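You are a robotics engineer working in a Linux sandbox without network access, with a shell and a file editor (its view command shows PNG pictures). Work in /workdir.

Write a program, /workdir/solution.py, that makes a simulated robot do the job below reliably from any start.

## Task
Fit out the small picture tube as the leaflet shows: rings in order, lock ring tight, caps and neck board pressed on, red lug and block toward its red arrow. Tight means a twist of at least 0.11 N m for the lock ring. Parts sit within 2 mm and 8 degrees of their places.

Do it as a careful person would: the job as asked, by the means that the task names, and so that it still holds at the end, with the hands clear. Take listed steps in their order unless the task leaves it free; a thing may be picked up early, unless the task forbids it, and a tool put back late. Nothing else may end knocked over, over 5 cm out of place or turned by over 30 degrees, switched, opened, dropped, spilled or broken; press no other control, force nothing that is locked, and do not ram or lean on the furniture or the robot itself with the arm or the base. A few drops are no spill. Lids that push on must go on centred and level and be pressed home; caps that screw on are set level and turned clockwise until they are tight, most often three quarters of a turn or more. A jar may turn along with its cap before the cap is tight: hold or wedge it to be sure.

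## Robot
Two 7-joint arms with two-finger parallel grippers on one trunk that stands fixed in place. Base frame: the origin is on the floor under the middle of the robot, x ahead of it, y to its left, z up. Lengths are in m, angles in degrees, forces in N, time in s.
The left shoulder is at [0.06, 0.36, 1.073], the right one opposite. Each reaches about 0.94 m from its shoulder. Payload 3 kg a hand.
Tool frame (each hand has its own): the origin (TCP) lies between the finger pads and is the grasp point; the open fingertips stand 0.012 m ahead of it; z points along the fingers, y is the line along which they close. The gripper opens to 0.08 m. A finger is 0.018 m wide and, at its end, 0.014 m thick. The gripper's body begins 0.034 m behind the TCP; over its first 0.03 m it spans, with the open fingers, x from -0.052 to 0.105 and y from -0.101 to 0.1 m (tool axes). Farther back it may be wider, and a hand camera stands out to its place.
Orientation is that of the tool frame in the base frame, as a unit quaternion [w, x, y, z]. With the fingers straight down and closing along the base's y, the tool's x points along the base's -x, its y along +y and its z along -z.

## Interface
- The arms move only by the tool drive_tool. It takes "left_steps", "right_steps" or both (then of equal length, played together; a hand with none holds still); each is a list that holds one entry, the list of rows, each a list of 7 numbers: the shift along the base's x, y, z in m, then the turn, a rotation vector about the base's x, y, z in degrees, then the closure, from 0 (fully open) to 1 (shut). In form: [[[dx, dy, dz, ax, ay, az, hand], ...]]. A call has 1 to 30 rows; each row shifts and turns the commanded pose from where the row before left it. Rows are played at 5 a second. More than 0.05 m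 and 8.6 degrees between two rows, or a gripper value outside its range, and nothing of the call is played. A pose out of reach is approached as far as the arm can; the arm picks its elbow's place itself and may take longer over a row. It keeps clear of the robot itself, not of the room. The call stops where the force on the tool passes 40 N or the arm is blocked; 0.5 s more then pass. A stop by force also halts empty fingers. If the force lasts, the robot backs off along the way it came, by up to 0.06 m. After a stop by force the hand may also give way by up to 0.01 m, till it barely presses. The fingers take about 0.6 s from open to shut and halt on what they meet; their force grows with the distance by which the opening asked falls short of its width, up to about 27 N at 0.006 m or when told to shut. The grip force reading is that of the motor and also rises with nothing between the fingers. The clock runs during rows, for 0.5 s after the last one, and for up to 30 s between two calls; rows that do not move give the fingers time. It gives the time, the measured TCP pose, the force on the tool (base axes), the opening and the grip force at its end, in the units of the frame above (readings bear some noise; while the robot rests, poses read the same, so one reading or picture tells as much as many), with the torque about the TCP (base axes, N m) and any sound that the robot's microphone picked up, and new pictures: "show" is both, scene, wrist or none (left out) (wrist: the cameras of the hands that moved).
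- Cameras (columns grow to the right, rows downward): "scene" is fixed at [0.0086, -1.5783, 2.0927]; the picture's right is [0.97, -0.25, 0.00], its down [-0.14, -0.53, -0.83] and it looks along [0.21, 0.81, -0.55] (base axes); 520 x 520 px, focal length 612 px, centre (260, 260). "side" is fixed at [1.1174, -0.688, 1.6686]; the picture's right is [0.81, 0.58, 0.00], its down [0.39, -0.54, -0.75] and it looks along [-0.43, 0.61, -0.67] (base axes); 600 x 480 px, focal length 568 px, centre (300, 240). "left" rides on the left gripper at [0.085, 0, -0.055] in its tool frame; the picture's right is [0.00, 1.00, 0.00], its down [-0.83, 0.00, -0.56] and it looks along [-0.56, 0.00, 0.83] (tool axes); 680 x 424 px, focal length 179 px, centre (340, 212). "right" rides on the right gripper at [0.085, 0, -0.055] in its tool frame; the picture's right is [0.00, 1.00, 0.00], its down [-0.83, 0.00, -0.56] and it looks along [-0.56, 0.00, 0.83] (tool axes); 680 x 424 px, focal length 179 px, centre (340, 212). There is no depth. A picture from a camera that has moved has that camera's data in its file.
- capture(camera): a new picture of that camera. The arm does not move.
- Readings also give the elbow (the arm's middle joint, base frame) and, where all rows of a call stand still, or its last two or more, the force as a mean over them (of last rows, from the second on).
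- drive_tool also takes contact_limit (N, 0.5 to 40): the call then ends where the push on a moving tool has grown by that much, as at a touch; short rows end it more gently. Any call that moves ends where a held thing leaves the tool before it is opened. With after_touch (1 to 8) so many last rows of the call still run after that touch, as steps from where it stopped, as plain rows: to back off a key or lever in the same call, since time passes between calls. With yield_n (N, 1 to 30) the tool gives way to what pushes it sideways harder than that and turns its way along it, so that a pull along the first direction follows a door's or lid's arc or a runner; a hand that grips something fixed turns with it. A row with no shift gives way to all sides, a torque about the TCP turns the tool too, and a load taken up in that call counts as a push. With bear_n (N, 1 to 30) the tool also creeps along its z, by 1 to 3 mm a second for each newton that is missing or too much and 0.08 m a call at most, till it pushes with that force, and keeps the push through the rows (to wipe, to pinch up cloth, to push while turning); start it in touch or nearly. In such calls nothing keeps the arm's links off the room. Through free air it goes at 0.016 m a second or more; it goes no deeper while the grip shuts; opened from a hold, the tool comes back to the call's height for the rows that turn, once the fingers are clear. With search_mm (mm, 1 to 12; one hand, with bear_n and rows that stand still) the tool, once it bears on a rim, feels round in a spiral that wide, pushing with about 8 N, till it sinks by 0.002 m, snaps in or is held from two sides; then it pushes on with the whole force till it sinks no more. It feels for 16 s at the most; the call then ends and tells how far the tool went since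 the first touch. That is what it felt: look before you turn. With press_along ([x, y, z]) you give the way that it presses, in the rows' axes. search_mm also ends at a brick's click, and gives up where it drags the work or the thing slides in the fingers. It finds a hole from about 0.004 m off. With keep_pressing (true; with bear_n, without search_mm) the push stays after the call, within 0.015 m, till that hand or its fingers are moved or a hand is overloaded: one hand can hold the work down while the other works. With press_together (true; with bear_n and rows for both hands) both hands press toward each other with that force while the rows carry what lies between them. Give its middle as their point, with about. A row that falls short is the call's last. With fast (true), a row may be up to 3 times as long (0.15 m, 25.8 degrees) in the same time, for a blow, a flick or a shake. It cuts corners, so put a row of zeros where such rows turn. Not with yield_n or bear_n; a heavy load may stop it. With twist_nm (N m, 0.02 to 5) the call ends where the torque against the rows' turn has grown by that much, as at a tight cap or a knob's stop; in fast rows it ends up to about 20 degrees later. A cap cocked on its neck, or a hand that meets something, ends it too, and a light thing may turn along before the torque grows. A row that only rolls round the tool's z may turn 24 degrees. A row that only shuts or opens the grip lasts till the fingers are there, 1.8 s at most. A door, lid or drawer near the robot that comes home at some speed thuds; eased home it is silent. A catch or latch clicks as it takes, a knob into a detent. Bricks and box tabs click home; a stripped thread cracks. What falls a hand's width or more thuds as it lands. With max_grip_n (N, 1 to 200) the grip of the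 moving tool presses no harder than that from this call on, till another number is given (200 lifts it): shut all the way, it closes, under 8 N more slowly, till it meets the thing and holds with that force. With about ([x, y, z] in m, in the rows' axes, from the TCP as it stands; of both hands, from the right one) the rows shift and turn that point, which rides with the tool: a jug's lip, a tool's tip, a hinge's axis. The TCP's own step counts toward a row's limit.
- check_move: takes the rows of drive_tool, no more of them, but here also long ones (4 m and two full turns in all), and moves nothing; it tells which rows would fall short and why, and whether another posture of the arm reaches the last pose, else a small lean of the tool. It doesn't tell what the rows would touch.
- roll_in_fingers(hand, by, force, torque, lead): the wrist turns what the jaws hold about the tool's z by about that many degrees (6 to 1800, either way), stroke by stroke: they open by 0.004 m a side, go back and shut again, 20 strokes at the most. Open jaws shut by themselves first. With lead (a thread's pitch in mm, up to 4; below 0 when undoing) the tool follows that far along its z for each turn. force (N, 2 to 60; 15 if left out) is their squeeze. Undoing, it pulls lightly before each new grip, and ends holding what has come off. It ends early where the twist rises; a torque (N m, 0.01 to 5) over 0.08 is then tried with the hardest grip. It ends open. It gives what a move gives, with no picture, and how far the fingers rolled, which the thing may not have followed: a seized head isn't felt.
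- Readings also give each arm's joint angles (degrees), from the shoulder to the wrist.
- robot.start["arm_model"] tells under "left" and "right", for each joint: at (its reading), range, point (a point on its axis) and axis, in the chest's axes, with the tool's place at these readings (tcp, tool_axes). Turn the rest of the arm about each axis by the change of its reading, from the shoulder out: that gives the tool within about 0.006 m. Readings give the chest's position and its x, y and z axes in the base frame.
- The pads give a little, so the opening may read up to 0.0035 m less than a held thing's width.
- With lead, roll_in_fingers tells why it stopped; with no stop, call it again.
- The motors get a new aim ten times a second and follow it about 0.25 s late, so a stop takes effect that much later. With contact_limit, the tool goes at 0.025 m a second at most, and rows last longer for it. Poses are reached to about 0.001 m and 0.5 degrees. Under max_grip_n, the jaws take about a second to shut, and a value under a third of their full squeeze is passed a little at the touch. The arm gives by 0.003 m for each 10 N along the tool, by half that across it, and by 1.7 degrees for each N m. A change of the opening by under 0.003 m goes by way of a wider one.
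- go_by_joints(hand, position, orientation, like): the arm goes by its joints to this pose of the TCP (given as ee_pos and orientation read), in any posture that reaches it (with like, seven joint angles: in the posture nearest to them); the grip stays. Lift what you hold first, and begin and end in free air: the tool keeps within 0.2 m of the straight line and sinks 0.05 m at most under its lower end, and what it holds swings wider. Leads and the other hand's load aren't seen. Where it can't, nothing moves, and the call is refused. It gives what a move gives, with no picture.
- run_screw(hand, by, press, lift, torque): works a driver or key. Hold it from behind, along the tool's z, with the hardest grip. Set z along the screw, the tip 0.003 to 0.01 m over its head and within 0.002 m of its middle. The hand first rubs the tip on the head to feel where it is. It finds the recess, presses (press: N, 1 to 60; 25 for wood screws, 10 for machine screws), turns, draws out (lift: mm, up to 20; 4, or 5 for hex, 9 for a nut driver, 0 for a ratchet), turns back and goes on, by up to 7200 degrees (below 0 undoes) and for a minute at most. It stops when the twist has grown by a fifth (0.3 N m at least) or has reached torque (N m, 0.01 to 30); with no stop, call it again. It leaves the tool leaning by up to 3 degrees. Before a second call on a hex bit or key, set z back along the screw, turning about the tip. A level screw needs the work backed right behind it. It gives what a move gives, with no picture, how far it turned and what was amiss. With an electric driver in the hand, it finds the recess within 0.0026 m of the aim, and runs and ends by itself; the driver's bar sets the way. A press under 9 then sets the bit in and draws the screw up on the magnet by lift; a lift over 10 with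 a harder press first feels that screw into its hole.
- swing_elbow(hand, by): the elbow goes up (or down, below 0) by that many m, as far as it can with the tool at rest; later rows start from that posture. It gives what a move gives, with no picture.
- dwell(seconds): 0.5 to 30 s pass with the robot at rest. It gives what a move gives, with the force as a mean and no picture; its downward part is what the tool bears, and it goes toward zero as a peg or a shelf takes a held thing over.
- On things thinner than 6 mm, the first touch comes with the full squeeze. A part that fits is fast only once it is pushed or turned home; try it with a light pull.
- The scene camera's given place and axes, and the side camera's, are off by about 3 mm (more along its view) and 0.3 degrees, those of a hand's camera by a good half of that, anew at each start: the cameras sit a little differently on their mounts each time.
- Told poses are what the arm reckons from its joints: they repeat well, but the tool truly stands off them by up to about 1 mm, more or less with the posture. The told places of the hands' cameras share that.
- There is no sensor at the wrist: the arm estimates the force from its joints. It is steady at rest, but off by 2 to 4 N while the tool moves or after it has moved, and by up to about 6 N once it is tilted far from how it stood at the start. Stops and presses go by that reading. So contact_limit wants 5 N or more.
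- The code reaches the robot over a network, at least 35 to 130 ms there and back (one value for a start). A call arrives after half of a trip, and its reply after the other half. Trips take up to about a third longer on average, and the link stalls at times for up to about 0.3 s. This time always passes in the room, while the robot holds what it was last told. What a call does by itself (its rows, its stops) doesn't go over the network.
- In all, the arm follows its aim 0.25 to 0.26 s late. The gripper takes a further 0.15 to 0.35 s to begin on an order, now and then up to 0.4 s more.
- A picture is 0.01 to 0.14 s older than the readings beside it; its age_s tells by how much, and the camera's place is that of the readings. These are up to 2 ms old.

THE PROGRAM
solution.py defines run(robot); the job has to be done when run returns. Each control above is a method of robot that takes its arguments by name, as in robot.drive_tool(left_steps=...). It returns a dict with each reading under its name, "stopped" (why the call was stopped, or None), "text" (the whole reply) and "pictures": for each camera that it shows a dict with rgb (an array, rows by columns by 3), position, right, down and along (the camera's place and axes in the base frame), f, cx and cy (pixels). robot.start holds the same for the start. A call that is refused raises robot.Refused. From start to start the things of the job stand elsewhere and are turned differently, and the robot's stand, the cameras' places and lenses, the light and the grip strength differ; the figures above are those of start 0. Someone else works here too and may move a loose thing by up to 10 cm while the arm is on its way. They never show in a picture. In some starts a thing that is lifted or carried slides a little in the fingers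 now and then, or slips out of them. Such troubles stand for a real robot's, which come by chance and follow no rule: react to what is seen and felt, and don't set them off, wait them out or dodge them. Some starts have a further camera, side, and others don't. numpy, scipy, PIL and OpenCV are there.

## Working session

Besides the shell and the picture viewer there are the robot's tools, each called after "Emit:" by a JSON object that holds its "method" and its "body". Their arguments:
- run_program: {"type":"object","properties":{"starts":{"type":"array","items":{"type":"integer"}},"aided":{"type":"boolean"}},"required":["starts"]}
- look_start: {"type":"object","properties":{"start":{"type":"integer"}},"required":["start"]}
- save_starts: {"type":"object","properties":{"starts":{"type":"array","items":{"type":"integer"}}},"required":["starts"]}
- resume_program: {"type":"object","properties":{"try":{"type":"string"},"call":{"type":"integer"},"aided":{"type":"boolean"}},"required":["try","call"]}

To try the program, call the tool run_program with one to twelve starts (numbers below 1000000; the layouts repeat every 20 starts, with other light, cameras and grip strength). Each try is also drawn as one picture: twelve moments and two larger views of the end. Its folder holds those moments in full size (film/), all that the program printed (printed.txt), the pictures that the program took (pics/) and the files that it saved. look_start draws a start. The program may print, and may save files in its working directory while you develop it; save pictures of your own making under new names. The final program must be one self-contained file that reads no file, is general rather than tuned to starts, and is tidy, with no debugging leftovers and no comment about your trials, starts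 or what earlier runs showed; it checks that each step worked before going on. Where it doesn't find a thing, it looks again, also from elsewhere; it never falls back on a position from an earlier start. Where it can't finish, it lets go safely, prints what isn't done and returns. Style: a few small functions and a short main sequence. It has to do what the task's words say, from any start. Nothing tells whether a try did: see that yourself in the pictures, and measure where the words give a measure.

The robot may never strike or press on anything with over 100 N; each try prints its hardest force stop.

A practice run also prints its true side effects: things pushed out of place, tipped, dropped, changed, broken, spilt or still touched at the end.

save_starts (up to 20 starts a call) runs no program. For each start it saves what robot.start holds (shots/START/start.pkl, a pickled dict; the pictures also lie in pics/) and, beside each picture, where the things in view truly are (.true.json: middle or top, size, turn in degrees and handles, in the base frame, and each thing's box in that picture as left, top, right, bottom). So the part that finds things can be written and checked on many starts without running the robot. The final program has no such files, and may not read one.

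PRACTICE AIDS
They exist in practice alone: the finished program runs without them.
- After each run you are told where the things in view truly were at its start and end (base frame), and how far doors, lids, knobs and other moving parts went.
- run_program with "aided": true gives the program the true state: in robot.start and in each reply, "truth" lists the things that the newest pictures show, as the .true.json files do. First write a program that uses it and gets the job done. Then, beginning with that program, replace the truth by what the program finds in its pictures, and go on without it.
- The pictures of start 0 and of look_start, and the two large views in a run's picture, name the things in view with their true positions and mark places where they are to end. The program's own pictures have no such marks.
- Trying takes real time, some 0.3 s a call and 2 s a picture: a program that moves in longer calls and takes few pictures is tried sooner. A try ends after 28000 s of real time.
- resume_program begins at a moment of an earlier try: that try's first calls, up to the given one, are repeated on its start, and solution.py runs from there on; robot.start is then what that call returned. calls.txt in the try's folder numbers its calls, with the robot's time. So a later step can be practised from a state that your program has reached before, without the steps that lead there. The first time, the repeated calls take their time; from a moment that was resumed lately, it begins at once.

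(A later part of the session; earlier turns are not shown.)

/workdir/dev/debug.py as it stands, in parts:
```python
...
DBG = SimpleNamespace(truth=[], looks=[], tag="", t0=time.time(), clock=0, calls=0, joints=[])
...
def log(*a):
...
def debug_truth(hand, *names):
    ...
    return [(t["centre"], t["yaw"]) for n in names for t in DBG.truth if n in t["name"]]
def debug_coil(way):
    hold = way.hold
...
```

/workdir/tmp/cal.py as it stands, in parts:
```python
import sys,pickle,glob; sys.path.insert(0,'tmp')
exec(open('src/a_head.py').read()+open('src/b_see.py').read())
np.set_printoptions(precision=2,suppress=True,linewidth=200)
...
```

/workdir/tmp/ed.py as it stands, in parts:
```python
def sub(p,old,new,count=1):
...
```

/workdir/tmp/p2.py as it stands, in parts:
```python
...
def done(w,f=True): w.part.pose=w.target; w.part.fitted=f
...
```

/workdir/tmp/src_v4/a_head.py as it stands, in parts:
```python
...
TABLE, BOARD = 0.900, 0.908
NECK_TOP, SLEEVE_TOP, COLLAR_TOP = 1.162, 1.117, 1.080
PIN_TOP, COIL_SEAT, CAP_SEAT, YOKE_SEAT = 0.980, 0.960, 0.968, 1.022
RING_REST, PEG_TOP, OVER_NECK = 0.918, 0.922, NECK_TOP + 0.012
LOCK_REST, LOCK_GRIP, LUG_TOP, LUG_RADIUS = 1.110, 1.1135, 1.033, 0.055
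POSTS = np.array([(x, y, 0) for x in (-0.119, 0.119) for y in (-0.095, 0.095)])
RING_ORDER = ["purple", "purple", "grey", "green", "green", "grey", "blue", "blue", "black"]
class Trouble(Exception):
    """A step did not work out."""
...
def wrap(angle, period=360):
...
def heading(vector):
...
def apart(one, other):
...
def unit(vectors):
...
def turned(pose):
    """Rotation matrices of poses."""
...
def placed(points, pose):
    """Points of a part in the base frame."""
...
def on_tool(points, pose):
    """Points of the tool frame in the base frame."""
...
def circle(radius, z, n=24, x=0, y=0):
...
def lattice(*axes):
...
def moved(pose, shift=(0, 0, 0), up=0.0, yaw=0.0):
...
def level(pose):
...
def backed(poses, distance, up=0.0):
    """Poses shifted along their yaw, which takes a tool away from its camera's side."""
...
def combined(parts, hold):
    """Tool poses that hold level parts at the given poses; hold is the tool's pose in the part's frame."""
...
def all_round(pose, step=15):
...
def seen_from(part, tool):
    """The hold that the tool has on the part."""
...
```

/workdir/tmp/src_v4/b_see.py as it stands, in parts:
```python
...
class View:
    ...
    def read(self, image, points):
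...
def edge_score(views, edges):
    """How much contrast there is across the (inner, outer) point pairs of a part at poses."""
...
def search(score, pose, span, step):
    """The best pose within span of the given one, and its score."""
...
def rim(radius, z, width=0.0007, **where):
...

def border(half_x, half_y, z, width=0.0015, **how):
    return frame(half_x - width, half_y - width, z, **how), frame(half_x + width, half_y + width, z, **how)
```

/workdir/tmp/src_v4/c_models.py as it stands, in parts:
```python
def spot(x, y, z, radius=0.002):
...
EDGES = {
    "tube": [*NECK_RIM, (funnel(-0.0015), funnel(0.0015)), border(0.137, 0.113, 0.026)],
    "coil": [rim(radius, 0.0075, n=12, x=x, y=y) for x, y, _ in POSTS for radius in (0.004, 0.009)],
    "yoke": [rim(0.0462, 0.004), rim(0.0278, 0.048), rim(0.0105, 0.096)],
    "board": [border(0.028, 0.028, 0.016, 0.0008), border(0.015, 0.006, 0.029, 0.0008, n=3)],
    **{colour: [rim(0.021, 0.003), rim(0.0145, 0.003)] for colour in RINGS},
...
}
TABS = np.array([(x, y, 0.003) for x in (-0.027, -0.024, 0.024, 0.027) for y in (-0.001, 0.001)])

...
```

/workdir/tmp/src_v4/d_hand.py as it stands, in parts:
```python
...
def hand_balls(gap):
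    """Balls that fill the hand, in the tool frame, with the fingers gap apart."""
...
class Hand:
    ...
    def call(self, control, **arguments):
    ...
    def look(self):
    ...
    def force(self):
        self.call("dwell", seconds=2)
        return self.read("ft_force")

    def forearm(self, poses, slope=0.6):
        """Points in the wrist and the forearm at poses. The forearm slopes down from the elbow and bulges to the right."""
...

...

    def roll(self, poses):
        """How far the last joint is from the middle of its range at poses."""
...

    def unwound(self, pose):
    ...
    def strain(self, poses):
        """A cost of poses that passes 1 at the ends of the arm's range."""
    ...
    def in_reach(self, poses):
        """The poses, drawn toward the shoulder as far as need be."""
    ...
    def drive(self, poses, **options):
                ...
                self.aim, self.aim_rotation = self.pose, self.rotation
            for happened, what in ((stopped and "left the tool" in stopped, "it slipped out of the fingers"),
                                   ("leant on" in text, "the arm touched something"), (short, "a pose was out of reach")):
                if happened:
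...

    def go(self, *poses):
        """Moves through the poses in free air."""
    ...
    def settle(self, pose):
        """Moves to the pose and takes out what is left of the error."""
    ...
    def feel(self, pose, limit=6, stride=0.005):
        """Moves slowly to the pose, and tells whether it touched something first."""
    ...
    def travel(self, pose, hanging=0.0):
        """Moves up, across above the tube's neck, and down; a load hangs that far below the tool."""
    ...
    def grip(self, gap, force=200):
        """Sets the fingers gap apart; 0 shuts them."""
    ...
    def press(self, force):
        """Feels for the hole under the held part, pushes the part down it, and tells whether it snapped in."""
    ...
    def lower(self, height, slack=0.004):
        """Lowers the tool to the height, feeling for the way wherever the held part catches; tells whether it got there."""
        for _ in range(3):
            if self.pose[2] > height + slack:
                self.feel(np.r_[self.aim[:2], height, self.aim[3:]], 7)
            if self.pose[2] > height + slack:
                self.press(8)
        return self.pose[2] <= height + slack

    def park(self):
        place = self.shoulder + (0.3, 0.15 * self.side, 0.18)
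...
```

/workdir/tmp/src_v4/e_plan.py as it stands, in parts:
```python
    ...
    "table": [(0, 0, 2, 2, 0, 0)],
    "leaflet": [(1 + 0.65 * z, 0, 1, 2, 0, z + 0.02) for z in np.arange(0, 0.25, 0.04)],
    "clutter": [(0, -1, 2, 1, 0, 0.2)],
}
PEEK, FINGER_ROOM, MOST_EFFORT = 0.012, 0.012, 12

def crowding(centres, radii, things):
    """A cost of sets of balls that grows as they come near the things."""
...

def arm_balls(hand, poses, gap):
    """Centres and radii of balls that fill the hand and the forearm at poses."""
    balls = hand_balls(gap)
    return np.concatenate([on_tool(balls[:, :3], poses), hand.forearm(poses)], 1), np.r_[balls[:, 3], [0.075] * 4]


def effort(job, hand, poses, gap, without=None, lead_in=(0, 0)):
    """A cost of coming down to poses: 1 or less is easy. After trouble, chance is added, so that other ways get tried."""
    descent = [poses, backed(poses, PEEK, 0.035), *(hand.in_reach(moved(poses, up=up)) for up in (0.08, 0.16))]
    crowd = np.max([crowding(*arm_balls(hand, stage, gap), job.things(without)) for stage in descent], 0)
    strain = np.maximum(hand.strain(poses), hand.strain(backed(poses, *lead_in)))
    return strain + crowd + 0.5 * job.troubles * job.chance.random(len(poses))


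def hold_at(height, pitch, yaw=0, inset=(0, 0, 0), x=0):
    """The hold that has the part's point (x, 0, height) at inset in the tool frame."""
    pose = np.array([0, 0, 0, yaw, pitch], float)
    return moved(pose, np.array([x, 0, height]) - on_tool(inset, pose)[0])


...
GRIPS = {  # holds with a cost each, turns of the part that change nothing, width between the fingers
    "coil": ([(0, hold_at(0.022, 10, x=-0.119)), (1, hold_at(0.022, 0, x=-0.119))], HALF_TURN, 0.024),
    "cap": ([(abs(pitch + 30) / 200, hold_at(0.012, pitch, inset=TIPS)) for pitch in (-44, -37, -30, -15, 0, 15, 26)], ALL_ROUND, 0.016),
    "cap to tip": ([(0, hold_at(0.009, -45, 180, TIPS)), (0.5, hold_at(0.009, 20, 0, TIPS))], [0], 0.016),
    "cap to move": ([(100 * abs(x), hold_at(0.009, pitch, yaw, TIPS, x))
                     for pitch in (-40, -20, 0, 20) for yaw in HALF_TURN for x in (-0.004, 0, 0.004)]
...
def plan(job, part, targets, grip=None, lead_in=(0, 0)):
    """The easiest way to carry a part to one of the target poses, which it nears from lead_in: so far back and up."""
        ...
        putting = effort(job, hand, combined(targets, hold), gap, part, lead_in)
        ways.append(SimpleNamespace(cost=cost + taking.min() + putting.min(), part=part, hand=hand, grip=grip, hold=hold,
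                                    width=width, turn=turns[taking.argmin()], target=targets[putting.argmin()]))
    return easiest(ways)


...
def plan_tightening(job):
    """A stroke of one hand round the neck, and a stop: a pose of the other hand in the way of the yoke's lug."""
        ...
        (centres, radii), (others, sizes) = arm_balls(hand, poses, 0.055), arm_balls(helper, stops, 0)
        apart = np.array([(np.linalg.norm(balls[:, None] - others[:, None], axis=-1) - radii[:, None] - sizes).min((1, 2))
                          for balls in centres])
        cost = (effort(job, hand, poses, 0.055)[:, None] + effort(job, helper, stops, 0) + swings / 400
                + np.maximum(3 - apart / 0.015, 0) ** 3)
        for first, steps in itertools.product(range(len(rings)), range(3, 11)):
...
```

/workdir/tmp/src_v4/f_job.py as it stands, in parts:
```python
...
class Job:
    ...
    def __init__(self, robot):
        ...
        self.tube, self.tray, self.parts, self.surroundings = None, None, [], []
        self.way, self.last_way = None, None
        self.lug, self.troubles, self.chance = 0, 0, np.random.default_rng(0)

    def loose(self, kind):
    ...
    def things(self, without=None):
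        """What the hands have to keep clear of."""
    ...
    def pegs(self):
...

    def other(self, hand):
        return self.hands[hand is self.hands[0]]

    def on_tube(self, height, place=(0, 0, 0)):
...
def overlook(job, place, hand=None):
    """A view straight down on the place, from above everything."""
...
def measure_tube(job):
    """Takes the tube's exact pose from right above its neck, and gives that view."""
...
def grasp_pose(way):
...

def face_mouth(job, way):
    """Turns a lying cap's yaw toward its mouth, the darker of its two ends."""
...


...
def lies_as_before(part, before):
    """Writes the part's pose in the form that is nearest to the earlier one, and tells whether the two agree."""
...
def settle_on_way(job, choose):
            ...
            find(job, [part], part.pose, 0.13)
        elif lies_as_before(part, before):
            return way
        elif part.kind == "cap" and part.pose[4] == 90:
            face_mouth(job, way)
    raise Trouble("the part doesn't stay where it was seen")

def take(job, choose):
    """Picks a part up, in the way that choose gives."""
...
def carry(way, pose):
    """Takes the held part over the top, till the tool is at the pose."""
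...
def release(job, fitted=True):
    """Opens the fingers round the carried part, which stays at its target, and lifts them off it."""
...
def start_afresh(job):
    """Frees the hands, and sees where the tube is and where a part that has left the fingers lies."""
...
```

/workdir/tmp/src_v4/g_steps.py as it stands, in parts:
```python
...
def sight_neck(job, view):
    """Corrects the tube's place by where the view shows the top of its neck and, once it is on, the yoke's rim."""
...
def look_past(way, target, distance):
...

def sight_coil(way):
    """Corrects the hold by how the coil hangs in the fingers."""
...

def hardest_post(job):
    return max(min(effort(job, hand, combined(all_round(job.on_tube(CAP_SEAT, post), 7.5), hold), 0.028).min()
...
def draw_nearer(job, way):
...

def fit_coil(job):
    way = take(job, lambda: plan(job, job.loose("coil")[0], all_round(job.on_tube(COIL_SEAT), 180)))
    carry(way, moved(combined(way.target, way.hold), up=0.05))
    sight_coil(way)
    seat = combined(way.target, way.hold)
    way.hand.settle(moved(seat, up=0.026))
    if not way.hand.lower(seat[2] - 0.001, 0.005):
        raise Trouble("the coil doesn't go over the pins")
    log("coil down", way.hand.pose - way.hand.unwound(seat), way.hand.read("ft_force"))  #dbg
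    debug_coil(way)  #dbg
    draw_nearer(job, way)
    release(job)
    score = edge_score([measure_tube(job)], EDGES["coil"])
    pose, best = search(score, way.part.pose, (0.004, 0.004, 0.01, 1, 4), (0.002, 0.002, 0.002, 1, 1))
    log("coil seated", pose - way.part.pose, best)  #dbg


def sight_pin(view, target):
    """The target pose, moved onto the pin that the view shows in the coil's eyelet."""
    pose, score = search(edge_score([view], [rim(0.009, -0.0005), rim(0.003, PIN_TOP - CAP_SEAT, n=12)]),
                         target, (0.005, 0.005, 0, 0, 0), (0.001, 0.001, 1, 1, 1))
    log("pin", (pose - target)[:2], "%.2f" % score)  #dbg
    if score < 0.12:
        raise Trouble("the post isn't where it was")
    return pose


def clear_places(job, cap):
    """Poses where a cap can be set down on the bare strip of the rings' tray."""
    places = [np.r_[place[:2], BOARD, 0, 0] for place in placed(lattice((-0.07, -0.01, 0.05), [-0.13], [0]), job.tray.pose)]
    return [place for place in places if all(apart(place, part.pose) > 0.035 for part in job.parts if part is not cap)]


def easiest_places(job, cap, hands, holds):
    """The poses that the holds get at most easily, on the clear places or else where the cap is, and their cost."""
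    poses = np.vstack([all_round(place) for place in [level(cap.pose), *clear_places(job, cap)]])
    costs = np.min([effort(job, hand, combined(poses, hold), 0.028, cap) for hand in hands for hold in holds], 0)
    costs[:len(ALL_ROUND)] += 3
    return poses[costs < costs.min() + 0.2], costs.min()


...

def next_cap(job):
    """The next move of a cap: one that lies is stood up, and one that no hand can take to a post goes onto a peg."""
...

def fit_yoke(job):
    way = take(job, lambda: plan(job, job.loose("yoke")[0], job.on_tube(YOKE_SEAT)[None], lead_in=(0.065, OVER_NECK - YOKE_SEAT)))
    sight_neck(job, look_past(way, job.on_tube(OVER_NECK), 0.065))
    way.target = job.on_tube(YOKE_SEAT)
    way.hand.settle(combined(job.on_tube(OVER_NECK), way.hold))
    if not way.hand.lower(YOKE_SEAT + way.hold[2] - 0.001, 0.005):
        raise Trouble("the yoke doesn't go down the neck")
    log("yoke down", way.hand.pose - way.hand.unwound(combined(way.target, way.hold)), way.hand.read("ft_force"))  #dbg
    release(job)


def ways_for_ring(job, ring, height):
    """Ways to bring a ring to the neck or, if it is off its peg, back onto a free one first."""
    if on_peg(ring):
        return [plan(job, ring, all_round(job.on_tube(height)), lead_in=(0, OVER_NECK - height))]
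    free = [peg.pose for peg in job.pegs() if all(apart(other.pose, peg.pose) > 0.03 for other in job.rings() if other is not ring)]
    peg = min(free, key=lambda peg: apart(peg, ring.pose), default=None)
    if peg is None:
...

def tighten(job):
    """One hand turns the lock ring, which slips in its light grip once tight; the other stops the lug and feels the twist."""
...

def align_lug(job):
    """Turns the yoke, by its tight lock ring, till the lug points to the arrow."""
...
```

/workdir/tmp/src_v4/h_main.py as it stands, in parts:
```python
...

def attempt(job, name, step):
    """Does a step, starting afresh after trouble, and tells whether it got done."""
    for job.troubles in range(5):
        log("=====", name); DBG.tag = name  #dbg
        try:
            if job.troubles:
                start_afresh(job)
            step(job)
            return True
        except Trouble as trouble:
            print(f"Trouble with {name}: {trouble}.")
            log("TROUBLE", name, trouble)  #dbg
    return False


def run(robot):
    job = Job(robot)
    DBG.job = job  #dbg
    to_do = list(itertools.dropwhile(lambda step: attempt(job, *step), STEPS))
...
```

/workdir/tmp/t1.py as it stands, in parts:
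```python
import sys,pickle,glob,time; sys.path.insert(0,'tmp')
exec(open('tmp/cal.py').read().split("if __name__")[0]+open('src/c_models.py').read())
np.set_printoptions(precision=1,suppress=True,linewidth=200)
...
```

View /workdir/tmp/o.png

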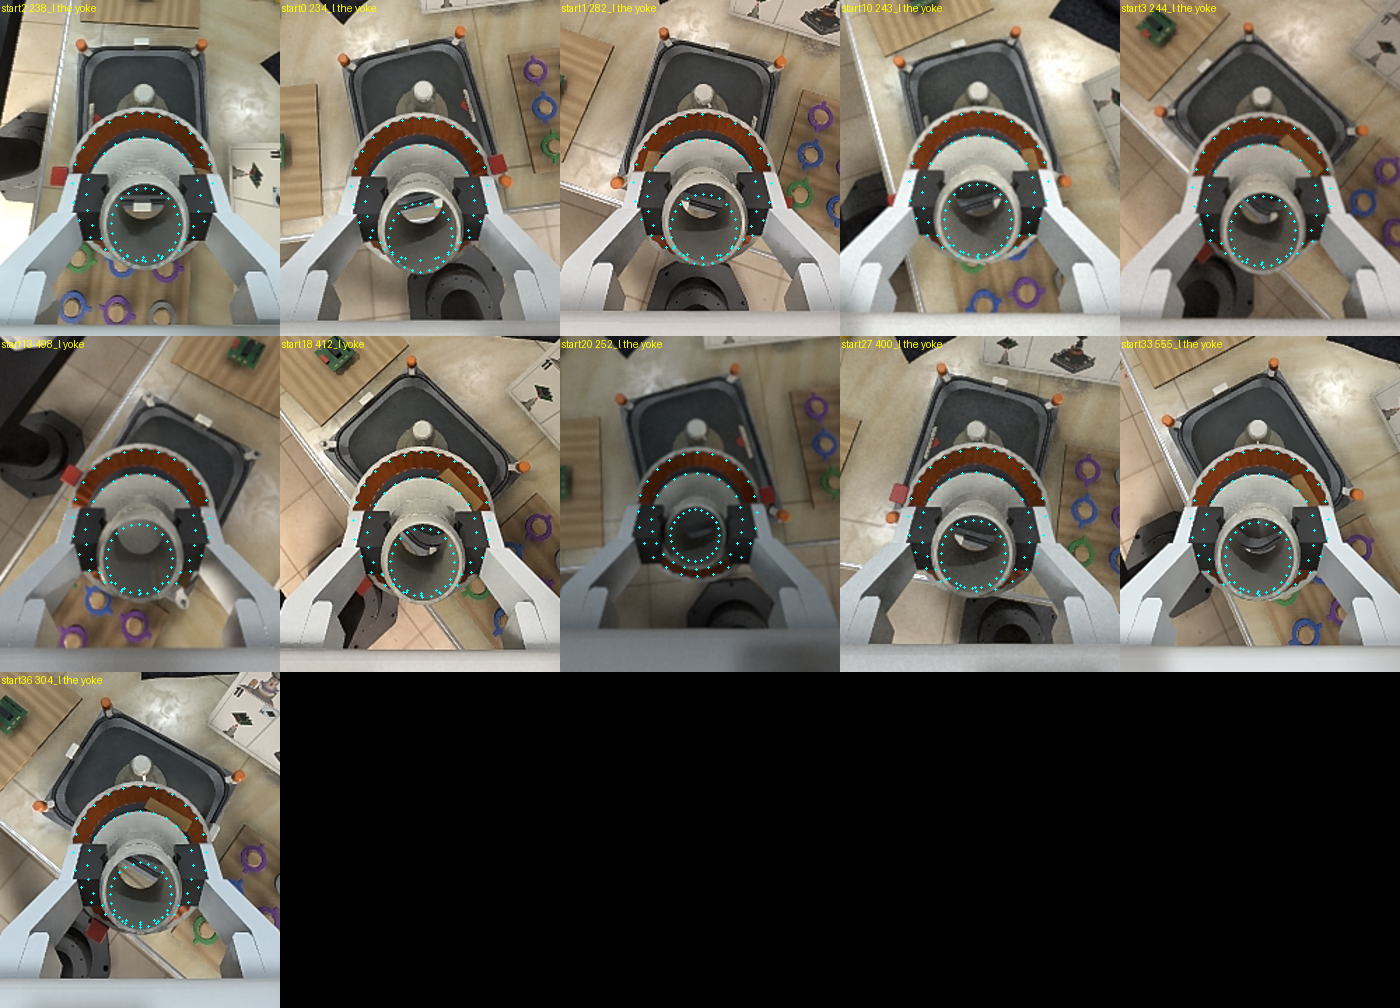

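```bash
cd /workdir; cat tmp/ed.py; cat tmp/p2.py; cat > tmp/e30.py <<'E'
exec(open('/workdir/tmp/ed.py').read())
# --- head
sub('a_head.py',"LOCK_REST, LOCK_GRIP, LUG_TOP, LUG_RADIUS = 1.110, 1.1135, 1.033, 0.055\n",
"LOCK_REST, LOCK_GRIP, LUG_TOP, LUG_RADIUS = 1.110, 1.1125, 1.033, 0.055\nFREE_THREAD = 1000  # degrees that the lock ring turns before it nears the stack\n")
# --- see
sub('b_see.py','''def border(half_x''','''def near_rim(radius, z, n):
    """The half of a rim that faces along x."""
    return [points[points[:, 0] > 0.0001] for points in rim(radius, z, n=n)]


def flanks(radius, low, high, n, width=0.0007):
    """The two sides of an upright cylinder that is seen from along x."""
    return [lattice([0], (-r, r), np.linspace(low, high, n)) for r in (radius - width, radius + width)]


def border(half_x''')
# --- models
sub('c_models.py','''TABS = np.array(''','''PIN_EDGES = [rim(0.003, 0.012, n=12), flanks(0.003, 0.002, 0.010, 4), near_rim(0.0038, -0.0005, 12),
             rim(0.009, -0.0005), flanks(0.009, -0.007, -0.002, 3), near_rim(0.009, -0.008, 16)]
EYELET_TOP = np.delete(circle(0.0065, -0.0005, 12), (5, 6, 7), 0)
PIN_SHAFT = np.vstack([spot(0, 0, z, 0.0015) for z in (0.002, 0.006, 0.010)])
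TABS = np.array(''')
# --- hand
span('d_hand.py','    def forearm(self','    def roll(self','''    def forearm(self, poses, slope=0.0, swivel=0.0):
        """Points in the wrist and the forearm at poses. The forearm slopes down from the elbow and bulges to the right."""
        along = -turned(poses)[..., 2]
        flange = poses[..., :3] - 0.207 * along
        forward = unit(flange - self.shoulder)
        forward = unit(forward + swivel * np.cross((0, 0, 1), forward) - np.multiply.outer(slope, (0, 0, 1)))
        right = unit(np.cross(along, forward))
        wrist = flange - 0.088 * np.cross(right, along)
        return np.stack([wrist, wrist + 0.075 * right, wrist + 0.06 * right - 0.1 * forward, wrist - 0.2 * forward], -2)

    def stretch(self, poses):
        return np.linalg.norm(self.forearm(poses)[..., 0, :] - self.shoulder, axis=-1)

''')
sub('d_hand.py','''            for happened, what in ((stopped and "left the tool" in stopped, "it slipped out of the fingers"),
                                   ("leant on" in text, "the arm touched something"), (short, "a pose was out of reach")):''',
'''            leant = "leant on" in text and "snap" not in text and chunk[-1, 2] < chunk[0, 2] - 0.002
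            for happened, what in ((stopped and "left the tool" in stopped, "it slipped out of the fingers"),
                                   (leant, "the arm came down on something"), (short, "a pose was out of reach")):''')
sub('d_hand.py','''        for _ in range(3):
            if self.pose[2] > height + slack:
                self.feel(''','''        start = self.pose
        for _ in range(3):
            if self.pose[2] > height + slack:
                self.feel(''')
sub('d_hand.py','''                self.press(8)
''','''                self.press(8)
            if apart(self.pose, start) > 0.01:
                return False
''')
sub('d_hand.py','self.call("dwell", seconds=2)','self.call("dwell", seconds=1.5)')
# --- plan
sub('e_plan.py','''    "leaflet": [(1 + 0.65 * z, 0, 1, 2, 0, z + 0.02) for z in np.arange(0, 0.25, 0.04)],
    "clutter": [(0, -1, 2, 1, 0, 0.2)],''','''    "leaflet": [(1 + 0.65 * z, 0, 1, 2, 0, z + 0.06) for z in np.arange(0, 0.25, 0.04)],
    "clutter": [(0, -1, 2, 1, 0, 0.06), (0, -1, 2, 1, 0, 0.2)],''')
sub('e_plan.py','0.012, 0.012, 12','0.012, 0.012, 20')
span('e_plan.py','def arm_balls(','def hold_at(','''def arm_balls(hand, poses, gap):
    """Centres and radii of balls that fill the hand and the forearm at poses, wherever the arm puts its elbow."""
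    balls, slope = hand_balls(gap), 1.87 - 2.3 * hand.stretch(poses)
    forearms = [hand.forearm(poses, slope, swivel + 0.04 * hand.side) for swivel in (-0.17, 0, 0.17)]
    return np.concatenate([on_tool(balls[:, :3], poses), *forearms], 1), np.r_[balls[:, 3], [0.06] * 12]


def effort(job, hand, poses, gap, without=None, lead_in=(0, 0)):
    """A cost of coming down to poses: 1 or less is easy. Poses like those at which a step went wrong cost more."""
    descent = [poses, backed(poses, PEEK, 0.035), *(hand.in_reach(moved(poses, up=up)) for up in (0.08, 0.16))]
    cost = np.max([crowding(*arm_balls(hand, stage, gap), job.things(without)) for stage in descent], 0)
    for mishap in job.mishaps:
        cost = cost + 4 * np.exp(-((wrap(poses - mishap) / (0.06, 0.06, 0.06, 30, 15)) ** 2).sum(1))
    return cost + np.maximum(hand.strain(poses), hand.strain(backed(poses, *lead_in)))


''')
sub('e_plan.py','''        ways.append(SimpleNamespace(cost=cost + taking.min() + putting.min(), part=part, hand=hand, grip=grip, hold=hold,
                                    width=width, turn=turns[taking.argmin()], target=targets[putting.argmin()]))''',
'''        ways.append(SimpleNamespace(cost=cost + taking.min() + putting.min(), taking=taking.min(),
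                                    part=part, hand=hand, grip=grip, hold=hold, width=width,
                                    turn=turns[taking.argmin()], target=targets[putting.argmin()]))''')
sub('e_plan.py','''        apart = np.array([(np.linalg.norm(balls[:, None] - others[:, None], axis=-1) - radii[:, None] - sizes).min((1, 2))
                          for balls in centres])''','''        room = np.array([(np.linalg.norm(balls[:, None] - others[:, None], axis=-1) - radii[:, None] - sizes).min((1, 2))
                         for balls in centres])''')
sub('e_plan.py','np.maximum(3 - apart / 0.015, 0)','np.maximum(3 - room / 0.015, 0)')
# --- job
sub('f_job.py','''        self.way, self.last_way = None, None
        self.lug, self.troubles, self.chance = 0, 0, np.random.default_rng(0)
''','''        self.way, self.last_way, self.mishaps = None, None, []
        self.lug, self.free_thread = 0, FREE_THREAD
''')
sub('f_job.py','''    def other(self, hand):''','''    def bare_strip(self):
        """Places on the part of the rings' tray that has no pegs."""
        places = placed(lattice(np.linspace(-0.07, 0.05, 5), [-0.13], [0]), self.tray.pose)
        return [np.r_[place[:2], BOARD, 0, 0] for place in places]

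    def other(self, hand):''')
sub('f_job.py','''def face_mouth(job, way):''','''def on_strip(job, cap):
    return min(apart(cap.pose, place) for place in job.bare_strip()) < 0.025


def face_mouth(job, way):''')
sub('f_job.py','''        elif lies_as_before(part, before):
            return way
        elif part.kind == "cap" and part.pose[4] == 90:
            face_mouth(job, way)
''','''        elif not lies_as_before(part, before):
            if part.kind == "cap" and part.pose[4] == 90 and on_strip(job, part):
                face_mouth(job, way)
        elif effort(job, way.hand, grasp_pose(way)[None], way.width + FINGER_ROOM, part)[0] < 1.5 * way.taking + 1:
            return way
''')
# --- steps
span('g_steps.py','def sight_coil(way):','def hardest_post(job):','''def sight_held(way, view, span, least):
    """Corrects the hold by how the view shows the part in the fingers, within span of it, and gives the part's pose."""
    tool, turn = way.hand.pose, way.hold * (0, 0, 0, 1, 0)
    hold = seen_from(turn, way.hold)
    edges = [(inner - hold[:3], outer - hold[:3]) for inner, outer in EDGES[way.part.kind]]
    handle, score = search(edge_score([view], edges), level(tool), span, (0.001, 0.001, 0.001, 1, 0.5))
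    log("in hand", way.part.kind, handle - level(tool), "%.2f" % score)  #dbg
    if score < least:
        raise Trouble(f"the {way.part.kind} hangs askew")
    pose = np.r_[placed(-hold[:3], handle)[0], handle[3:]]
    way.hold = combined(turn, seen_from(pose, tool))
    return pose


''')
span('g_steps.py','def fit_coil(job):','def next_cap(job):','''def fit_coil(job):
    if job.loose("coil"):
        way = take(job, lambda: plan(job, job.loose("coil")[0], all_round(job.on_tube(COIL_SEAT), 180)))
        hand, span = way.hand, (0.004, 0.004, 0.006, 1, 12)
        carry(way, moved(combined(way.target, way.hold), up=0.06))
        sight_held(way, hand.look(), span, 0.12)
        seat = combined(way.target, way.hold)
        hand.settle(moved(seat, up=0.026))
        if not hand.lower(seat[2] - 0.001, 0.005) or abs(sight_held(way, hand.look(), span, 0.1)[4]) > 3:
            raise Trouble("the coil doesn't go over the pins")
        log("coil down", hand.pose - hand.unwound(seat), hand.read("ft_force"))  #dbg
        draw_nearer(job, way)
        release(job)
    measure_tube(job)


def sight_pin(view, target):
    """The target pose, moved onto the dark pin that the view shows in the coil's pale eyelet."""
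    expected = np.r_[target[:3], heading(view.place - target[:3]), 0]
    edges, light = edge_score([view], PIN_EDGES), np.log(view.rgb.mean(2) + 7)

    def score(poses):
        eyelet, pin = (np.median(view.read(light, placed(points, poses)), 1) for points in (EYELET_TOP, PIN_SHAFT))
        return edges(poses) + 0.1 * np.nan_to_num(np.tanh(3 * (eyelet - pin))) - 2000 * ((poses - expected) ** 2).sum(1)
    pose, best = search(score, expected, (0.005, 0.005, 0, 0, 0), (0.001, 0.001, 1, 1, 1))
    log("pin", (pose - target)[:2], "%.2f" % best)  #dbg
    if best < 0.22:
        raise Trouble("the post isn't where it was")
    return np.r_[pose[:3], target[3:]]


def easiest_places(job, cap, hands, holds):
    """The free poses on the tray's bare strip that the holds get at most easily, and their cost."""
    poses = np.vstack([all_round(place) for place in job.bare_strip()])
    costs = np.min([effort(job, hand, combined(poses, hold), 0.028, cap) for hand in hands for hold in holds], 0)
    costs += [50 * any(apart(pose, part.pose) < 0.035 for part in job.parts if part is not cap) for pose in poses]
    return poses[costs < costs.min() + 0.2], costs.min()


def plan_lying(job, cap):
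    """A way to stand a cap up, or first to lay it on the tray's bare strip so that this is easy."""
    way = plan(job, cap, level(cap.pose)[None], "cap to tip")
    poses, cost = easiest_places(job, cap, job.hands, [hold for _, hold in GRIPS["cap to tip"][0]])
    return way if on_strip(job, cap) and way.cost < 2 * cost + 3 else plan(job, cap, poses, "cap to move")


''')
span('g_steps.py','def fit_yoke(job):','def ways_for_ring(','''def fit_yoke(job):
    if job.loose("yoke"):
        over = NECK_TOP + 0.03
        way = take(job, lambda: plan(job, job.loose("yoke")[0], job.on_tube(YOKE_SEAT)[None], lead_in=(0.072, over - YOKE_SEAT)))
        view = look_past(way, job.on_tube(over), 0.072)
        sight_held(way, view, (0, 0, 0.028, 0, 0), 0.2)
        sight_neck(job, view)
        way.target = job.on_tube(YOKE_SEAT)
        way.hand.settle(combined(job.on_tube(over), way.hold))
        if not way.hand.lower(YOKE_SEAT + way.hold[2] - 0.003, 0.008):
            raise Trouble("the yoke doesn't go down the neck")
        log("yoke down", way.hand.pose - way.hand.unwound(combined(way.target, way.hold)), way.hand.read("ft_force"))  #dbg
        release(job)
    sight_lug(job)


''')
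span('g_steps.py','def tighten(job):','def align_lug(job):','''def twist_of_stroke(job, way, turn):
    """Turns the lock ring clockwise, and gives the twist that the hand at the lug feels at the end."""
    hand, helper = way.hand, job.other(way.hand)
    hand.grip(0)
    orbit(way, -turn)
    job.free_thread -= turn
    if hand.read("finger_gap") < 0.037:
        raise Trouble("the fingers came off the lock ring")
    loaded = helper.force()
    log("   ", turn, hand.read("ft_force"), hand.read("finger_gap"), debug_truth(hand, "lock", "yoke", "tube") if turn < 30 else "")  #dbg
    hand.grip(0.055)
    return (loaded - helper.force()) @ turned(way.stop)[:, 1] * LUG_RADIUS


def screw_down(job, way):
    """Long strokes while the thread runs free, then short ones; tells whether the twist got well over 0.11 N m."""
    first = way.target[3]
    while job.free_thread + way.swing > -400:
        turn = way.sweep if job.free_thread + way.swing > way.sweep else 20
        if first - way.target[3] + turn > way.sweep + 1:
            orbit(way, first - way.target[3])
        twist = twist_of_stroke(job, way, turn)
        log("stroke", "%.2f" % twist)  #dbg
        if twist > 0.2:
            return True
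    job.free_thread = 0
    return False


def tighten(job):
    """One hand turns the lock ring; the other keeps the yoke from turning along, by its lug."""
    measure_tube(job)
    sight_lug(job)
    sight_neck(job, overlook(job, job.tube.pose, plan_tightening(job).hand))
    way = plan_tightening(job)
    hand, helper = way.hand, job.other(way.hand)
    log("tightening", hand.name, "%.1f" % way.cost, combined(way.target, way.hold), way.sweep, way.stop, way.swing)  #dbg
    hand.park()
    helper.closure = 1
    clear = moved(way.stop, -0.025 * turned(level(way.stop))[:, 0], 0.01)
    helper.travel(clear)
    helper.settle(clear)
    helper.feel(way.stop)
    log("stop", helper.pose - helper.unwound(way.stop), helper.read("ft_force"))  #dbg
    reach_lock_ring(job, way)
    job.lug -= way.swing
    tight = screw_down(job, way)
    hand.park()
    helper.go(clear)
    if not tight:
        raise Trouble("the lock ring doesn't get tight")


''')
span('h_main.py','def attempt(','def run(robot):','''def attempt(job, name, step):
    """Does a step, starting afresh after trouble, and tells whether it got done."""
    job.mishaps = []
    for _ in range(5):
        log("=====", name); DBG.tag = name  #dbg
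        try:
            if job.mishaps:
                start_afresh(job)
            step(job)
            return True
        except Trouble as trouble:
            print(f"Trouble with {name}: {trouble}.")
            log("TROUBLE", name, trouble)  #dbg
            job.mishaps += [hand.pose for hand in job.hands]
    return False


''')
E
python3 tmp/e30.py; python3 - <<'E'
s=open('/workdir/dev/debug.py').read()
open('/workdir/dev/debug.py','w').write(s[:s.index('def debug_coil')])
E
./mk.sh; python3 tmp/lint.py
```

```text
def sub(p,old,new,count=1):
    p='/workdir/src/'+p; s=open(p).read(); assert old in s,(p,old); open(p,'w').write(s.replace(old,new,count))
def span(p,a,b,new):
    p='/workdir/src/'+p; s=open(p).read(); i=s.index(a); j=s.index(b,i) if b else len(s); open(p,'w').write(s[:i]+new+s[j:])
exec(open('/workdir/tmp/off.py').read())
from truth import truth
N=SimpleNamespace
def P(k,x,y,z,yaw=0): return Thing(k,(x,y,z,yaw,0))
def fake(s):
    st=pickle.load(open(f'shots/{s}/start.pkl','rb')); T=truth(s); g=lambda n:[t for t in T if n in t['name']]
    job=Job(N(start=st))
    tu=g('tube')[0]; job.tube=P('tube',*tu['centre'][:2],0.9,tu['yaw'])
    co=g('coil')[0]; a=np.radians(co['yaw']); u=np.array([np.cos(a),np.sin(a)]); c=np.array(co['centre'][:2])
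    coil=P('coil',*c,0.908,co['yaw']); yk=g('yoke'); yoke=P('yoke',*(c-0.042*u),0.908,yk[0]['yaw'] if yk else co['yaw']); board=P('board',*(c+0.06*u),0.908,co['yaw'])
    rings=[P('blue',*t['centre'][:2],0.918,t['yaw']) for t in g('magnet')]+[P('grey',*t['centre'][:2],0.918) for t in g('spacer')]+[P('black',*t['centre'][:2],0.918) for t in g('lock')]; L=rings[-1].pose
    caps=[P('cap',*t['centre'][:2],round(t['centre'][2]-0.008,3)) for t in g('cap')]
    job.tray=P('tray',*np.median([r.pose[:2] for r in rings],0),0.903,rings[0].pose[3])
    for cap,t in zip(caps,g('cap')):
        if t['tilt']>45:
            d=(cap.pose-job.tray.pose)[:3]@turned(job.tray.pose)+(0.007,0.036,0)
            cap.pose[3:]=job.tray.pose[3]+(90+90*np.sign(d[0]) if abs(d[0])-0.11>abs(d[1])-0.134 else -90*np.sign(d[1])),90
    job.parts=[job.tube,coil,yoke,board]+rings+caps
    job.surroundings=[P('table',0,0,0.895),job.tray,P('leaflet',L[0]+0.1,0,0.9),P('clutter',0,min(L[1]-0.19,min(c.pose[1] for c in caps)-0.035),0.9)]+[Thing('peg',r.pose) for r in rings]
    return job
def sh(w): return '%s%.1f p%d'%(w.hand.name[0].upper(),w.cost,w.hold[4])
def done(w,f=True): w.part.pose=w.target; w.part.fitted=f
if __name__=='__main__':
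  for s in eval(sys.argv[1]):
    job=fake(s); t0=time.time()
    w=plan(job,job.loose('coil')[0],all_round(job.on_tube(COIL_SEAT),180)); out=['coil '+sh(w)]
    w.hand=N(aim=np.zeros(5),drive=lambda *a:0); there=job.tube.pose; draw_nearer(job,w); out[-1]+=' pull'*bool(apart(there,job.tube.pose)>0.01)
    for _ in range(14):
        if not job.loose('cap'): break
        w=next_cap(job); out.append(sh(w)+('peg' if w.target[2]==PEG_TOP else ' %s y%d'%(w.grip[7:],w.hold[3]) if w.grip else ''))
        if w.grip=='cap to tip':
            ps,c=easiest_places(job,w.part,[w.hand],[hold_at(0.0125, 20 if w.hold[4] < 0 else -45, inset=TIPS)]); w.target=ps[0]; out[-1]+=' (%.1f)'%c
        done(w,w.target[2]==CAP_SEAT)
        if w.grip=='cap to move': w.part.pose[4]=90
    w=plan(job,job.loose('yoke')[0],job.on_tube(YOKE_SEAT)[None],lead_in=(0.065,OVER_NECK-YOKE_SEAT)); out.append('yoke '+sh(w)); done(w)
    ws=[easiest(ways_for_ring(job,r,1.103)) for r in job.rings()]
    out.append('rings '+''.join(w.hand.name[0] for w in ws)+' %.1f'%max(w.cost for w in ws))
    for r in job.rings(): r.fitted=True
    w=plan_tightening(job)
    out.append('tight %s sweep %d swing %d'%(sh(w),w.sweep,w.swing))
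    w=plan(job,job.loose('board')[0],job.on_tube(NECK_TOP)[None],lead_in=(0.03,0.03)); out.append('board '+sh(w))
    print(s,job.tube.pose[[0,1,3]].round(2),' | '.join(out),'%.0fs'%(time.time()-t0),flush=True)
1383 solution.py
undefined []
unused ['__init__', 'PIN_TOP', 'run', '_']
long [268, 292, 318, 319, 634, 1171]
```

```bash
cd /workdir && ./mk.sh && python3 tmp/lint.py; wc -l src/*.py; cat src/a_head.py src/b_see.py
```

```text
1383 solution.py
undefined []
unused ['_', 'run', '__init__', 'PIN_TOP']
long [268, 292, 318, 319, 634, 1171]
  105 src/a_head.py
  105 src/b_see.py
  136 src/c_models.py
  228 src/d_hand.py
  126 src/e_plan.py
  313 src/f_job.py
  367 src/g_steps.py
   35 src/h_main.py
 1415 total
"""Fits out the small picture tube: coil, caps, yoke, rings, lock ring and neck board.

A part's pose is (x, y, z, yaw, pitch), with z at its underside. The tool's pose has the
same form; at a pitch below 0 the camera leads and looks down past the fingers.
"""
import itertools
from functools import partial
from types import SimpleNamespace

import cv2
import numpy as np
from scipy.spatial.transform import Rotation

TABLE, BOARD = 0.900, 0.908
NECK_TOP, SLEEVE_TOP, COLLAR_TOP = 1.162, 1.117, 1.080
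PIN_TOP, COIL_SEAT, CAP_SEAT, YOKE_SEAT = 0.980, 0.960, 0.968, 1.022
RING_REST, PEG_TOP, OVER_NECK = 0.918, 0.922, NECK_TOP + 0.012
LOCK_REST, LOCK_GRIP, LUG_TOP, LUG_RADIUS = 1.110, 1.1125, 1.033, 0.055
FREE_THREAD = 1000  # degrees that the lock ring turns before it nears the stack
POSTS = np.array([(x, y, 0) for x in (-0.119, 0.119) for y in (-0.095, 0.095)])
RING_ORDER = ["purple", "purple", "grey", "green", "green", "grey", "blue", "blue", "black"]


class Trouble(Exception):
    """A step did not work out."""


# ---------------------------------------------------------------- geometry

def wrap(angle, period=360):
    return (angle + period / 2) % period - period / 2


def heading(vector):
    return np.degrees(np.arctan2(vector[..., 1], vector[..., 0]))


def apart(one, other):
    return np.linalg.norm(one[:2] - other[:2])


def unit(vectors):
    return vectors / np.linalg.norm(vectors, axis=-1, keepdims=True)


def turned(pose):
    """Rotation matrices of poses."""
    yaw, pitch = np.radians(pose[..., 3]), np.radians(pose[..., 4])
    c, s, cp, sp = np.cos(yaw), np.sin(yaw), np.cos(pitch), np.sin(pitch)
    rows = [[c * cp, -s, -c * sp], [s * cp, c, -s * sp], [sp, 0 * c, cp]]
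    return np.moveaxis(np.array(rows), (0, 1), (-2, -1))


def placed(points, pose):
    """Points of a part in the base frame."""
    pose = np.asarray(pose, float)
    return np.atleast_2d(points) @ np.swapaxes(turned(pose), -1, -2) + pose[..., None, :3]


def on_tool(points, pose):
    """Points of the tool frame in the base frame."""
    return placed(np.multiply(points, (-1, 1, -1)), pose)


def circle(radius, z, n=24, x=0, y=0):
    a = np.linspace(0, 2 * np.pi, n, endpoint=False)
    return np.c_[x + radius * np.cos(a), y + radius * np.sin(a), np.full(n, z)]


def frame(half_x, half_y, z, n=7, share=0.7):
    """Points along the four sides of a rectangle, short of its corners."""
    t = np.linspace(-share, share, n)
    return np.array([(u * half_x, v * half_y, z) for s in (-1, 1) for a in t for u, v in ((a, s), (s, a))])


def lattice(*axes):
    return np.stack(np.meshgrid(*axes, indexing="ij"), -1).reshape(-1, len(axes))


def moved(pose, shift=(0, 0, 0), up=0.0, yaw=0.0):
    return pose + np.array([shift[0], shift[1], shift[2] + up, yaw, 0])


def level(pose):
    return pose * (1, 1, 1, 1, 0)


def backed(poses, distance, up=0.0):
    """Poses shifted along their yaw, which takes a tool away from its camera's side."""
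    return moved(poses, up=up) + distance * turned(level(poses))[..., 0] @ np.eye(3, 5)


def combined(parts, hold):
    """Tool poses that hold level parts at the given poses; hold is the tool's pose in the part's frame."""
    parts = np.asarray(parts, float)
    return np.concatenate([placed(hold[:3], parts)[..., 0, :], parts[..., 3:] + hold[3:]], -1)


def all_round(pose, step=15):
    return np.array([moved(pose, yaw=yaw) for yaw in np.arange(0, 360, step)])


def seen_from(part, tool):
    """The hold that the tool has on the part."""
    return np.r_[(tool - part)[:3] @ turned(part), (tool - part)[3:]]


# ---------------------------------------------------------------- seeing

HUES = {  # log(red / green), log(blue / green); then their spreads
    "purple": ((0.35, 0.45), (0.17, 0.22)), "blue": ((-0.28, 0.42), (0.22, 0.22)),
    "green": ((-0.42, -0.40), (0.24, 0.22)), "orange": ((0.62, -0.78), (0.20, 0.28)),
    "red": ((0.85, -0.12), (0.28, 0.18)),
}


def ramp(value, low, high):
    return np.clip((value - low) / (high - low), 0, 1)


def colour_maps(rgb):
    """How well each pixel matches each colour. Shades of grey are told by their surroundings."""
    def tone(image):
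        red, green, blue = np.log(image + 7.0).transpose(2, 0, 1)
        return np.dstack([red - green, blue - green]), (red + green + blue) / 3
    (hue, light), (hue_around, light_around) = tone(rgb), tone(cv2.medianBlur(np.uint8(rgb), 51))
    maps = {name: np.exp(-0.5 * (((hue - mean) / spread) ** 2).sum(2)) for name, (mean, spread) in HUES.items()}
    cooler, aside = ((hue - hue_around) @ way for way in ((-0.45, 0.89), (0.89, 0.45)))
    pale = ramp(cooler, 0.02, 0.12) * ramp(cooler, 0.6, 0.4) * np.exp(-50 * aside ** 2)
    maps["grey"] = pale * ramp(light - light_around, -0.8, -0.4)
    maps["white"] = ramp(light - light_around, 0.1, 0.45)
    maps["black"] = ramp(light - light_around, -0.3, -0.9)
    coolness = hue[..., 1] - hue[..., 0]
    maps["dark"] = ramp(light - np.median(light[:260, 150:530]), 0, -0.5)
    maps["cool"] = ramp(coolness - np.percentile(coolness[:260, 150:530], 30), 0.05, 0.3)
    return {name: np.float32(image) for name, image in maps.items()}


class View:
    """A picture of a hand camera that can be read at points in space, except behind the hand's own parts."""

    def __init__(self, picture, place, own_parts=()):
        self.place = place
        self.axes = np.array([picture[k] for k in ("right", "down", "along")])
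        self.f, self.centre = picture["f"], np.array([picture["cx"], picture["cy"]]) - 0.5
        self.rgb = cv2.GaussianBlur(np.float32(picture["rgb"]), (0, 0), 0.7)
        self.maps = colour_maps(self.rgb)
        for corners in own_parts:
            outline = cv2.convexHull(np.int32(self.pixels(corners)))
            cv2.fillConvexPoly(self.rgb, outline, [np.nan] * 3)
            for image in self.maps.values():
                cv2.fillConvexPoly(image, outline, 0)

    def pixels(self, points):
        local = np.float32((points - self.place) @ self.axes.T)
        return np.float32(self.centre + self.f * local[..., :2] / np.maximum(local[..., 2:], 1e-3))

    def read(self, image, points):
        return cv2.remap(image, self.pixels(points), None, cv2.INTER_LINEAR, borderMode=cv2.BORDER_REPLICATE)

    def on_plane(self, point, height):
        """Where the line of sight through the point is at that height."""
        return self.place + (point - self.place) * (height - self.place[2]) / (point[2] - self.place[2])


def colour_score(views, cues):
    """How well a part matches at poses; a cue is a colour, points that have it and points that lack it."""
    def share(colour, points, poses):
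        return np.mean([view.read(view.maps[colour], placed(points, poses)).mean(1) for view in views], 0)
    return lambda poses: np.exp(np.mean([np.log(np.maximum(share(colour, has, poses) - share(colour, lacks, poses), 0.02))
                                         for colour, has, lacks in cues], 0))


def contrast(view, inner, outer):
    a, b = view.read(view.rgb, inner), view.read(view.rgb, outer)
    return np.nan_to_num(np.tanh(2 * np.linalg.norm(a - b, axis=2) / (a + b + 50).mean(2))).mean(1)


def edge_score(views, edges):
    """How much contrast there is across the (inner, outer) point pairs of a part at poses."""
    inner, outer = (np.vstack(side) for side in zip(*edges))
    return lambda poses: np.mean([contrast(view, placed(inner, poses), placed(outer, poses)) for view in views], 0)


def search(score, pose, span, step):
    """The best pose within span of the given one, and its score."""
    span, step = np.array(span, float), np.array(step, float)
    for _ in range(6):
        grid = pose + lattice(*[d * np.arange(-round(s / d), round(s / d) + 1) for s, d in zip(span, step)])
        scores = np.concatenate([score(part) for part in np.array_split(grid, len(grid) // 4000 + 1)])
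        pose, span, step = grid[scores.argmax()], step * (span > 0), step / 2
    return pose, scores.max()


def rim(radius, z, width=0.0007, **where):
    return circle(radius - width, z, **where), circle(radius + width, z, **where)


def near_rim(radius, z, n):
    """The half of a rim that faces along x."""
    return [points[points[:, 0] > 0.0001] for points in rim(radius, z, n=n)]


def flanks(radius, low, high, n, width=0.0007):
    """The two sides of an upright cylinder that is seen from along x."""
    return [lattice([0], (-r, r), np.linspace(low, high, n)) for r in (radius - width, radius + width)]


def border(half_x, half_y, z, width=0.0015, **how):
    return frame(half_x - width, half_y - width, z, **how), frame(half_x + width, half_y + width, z, **how)
```

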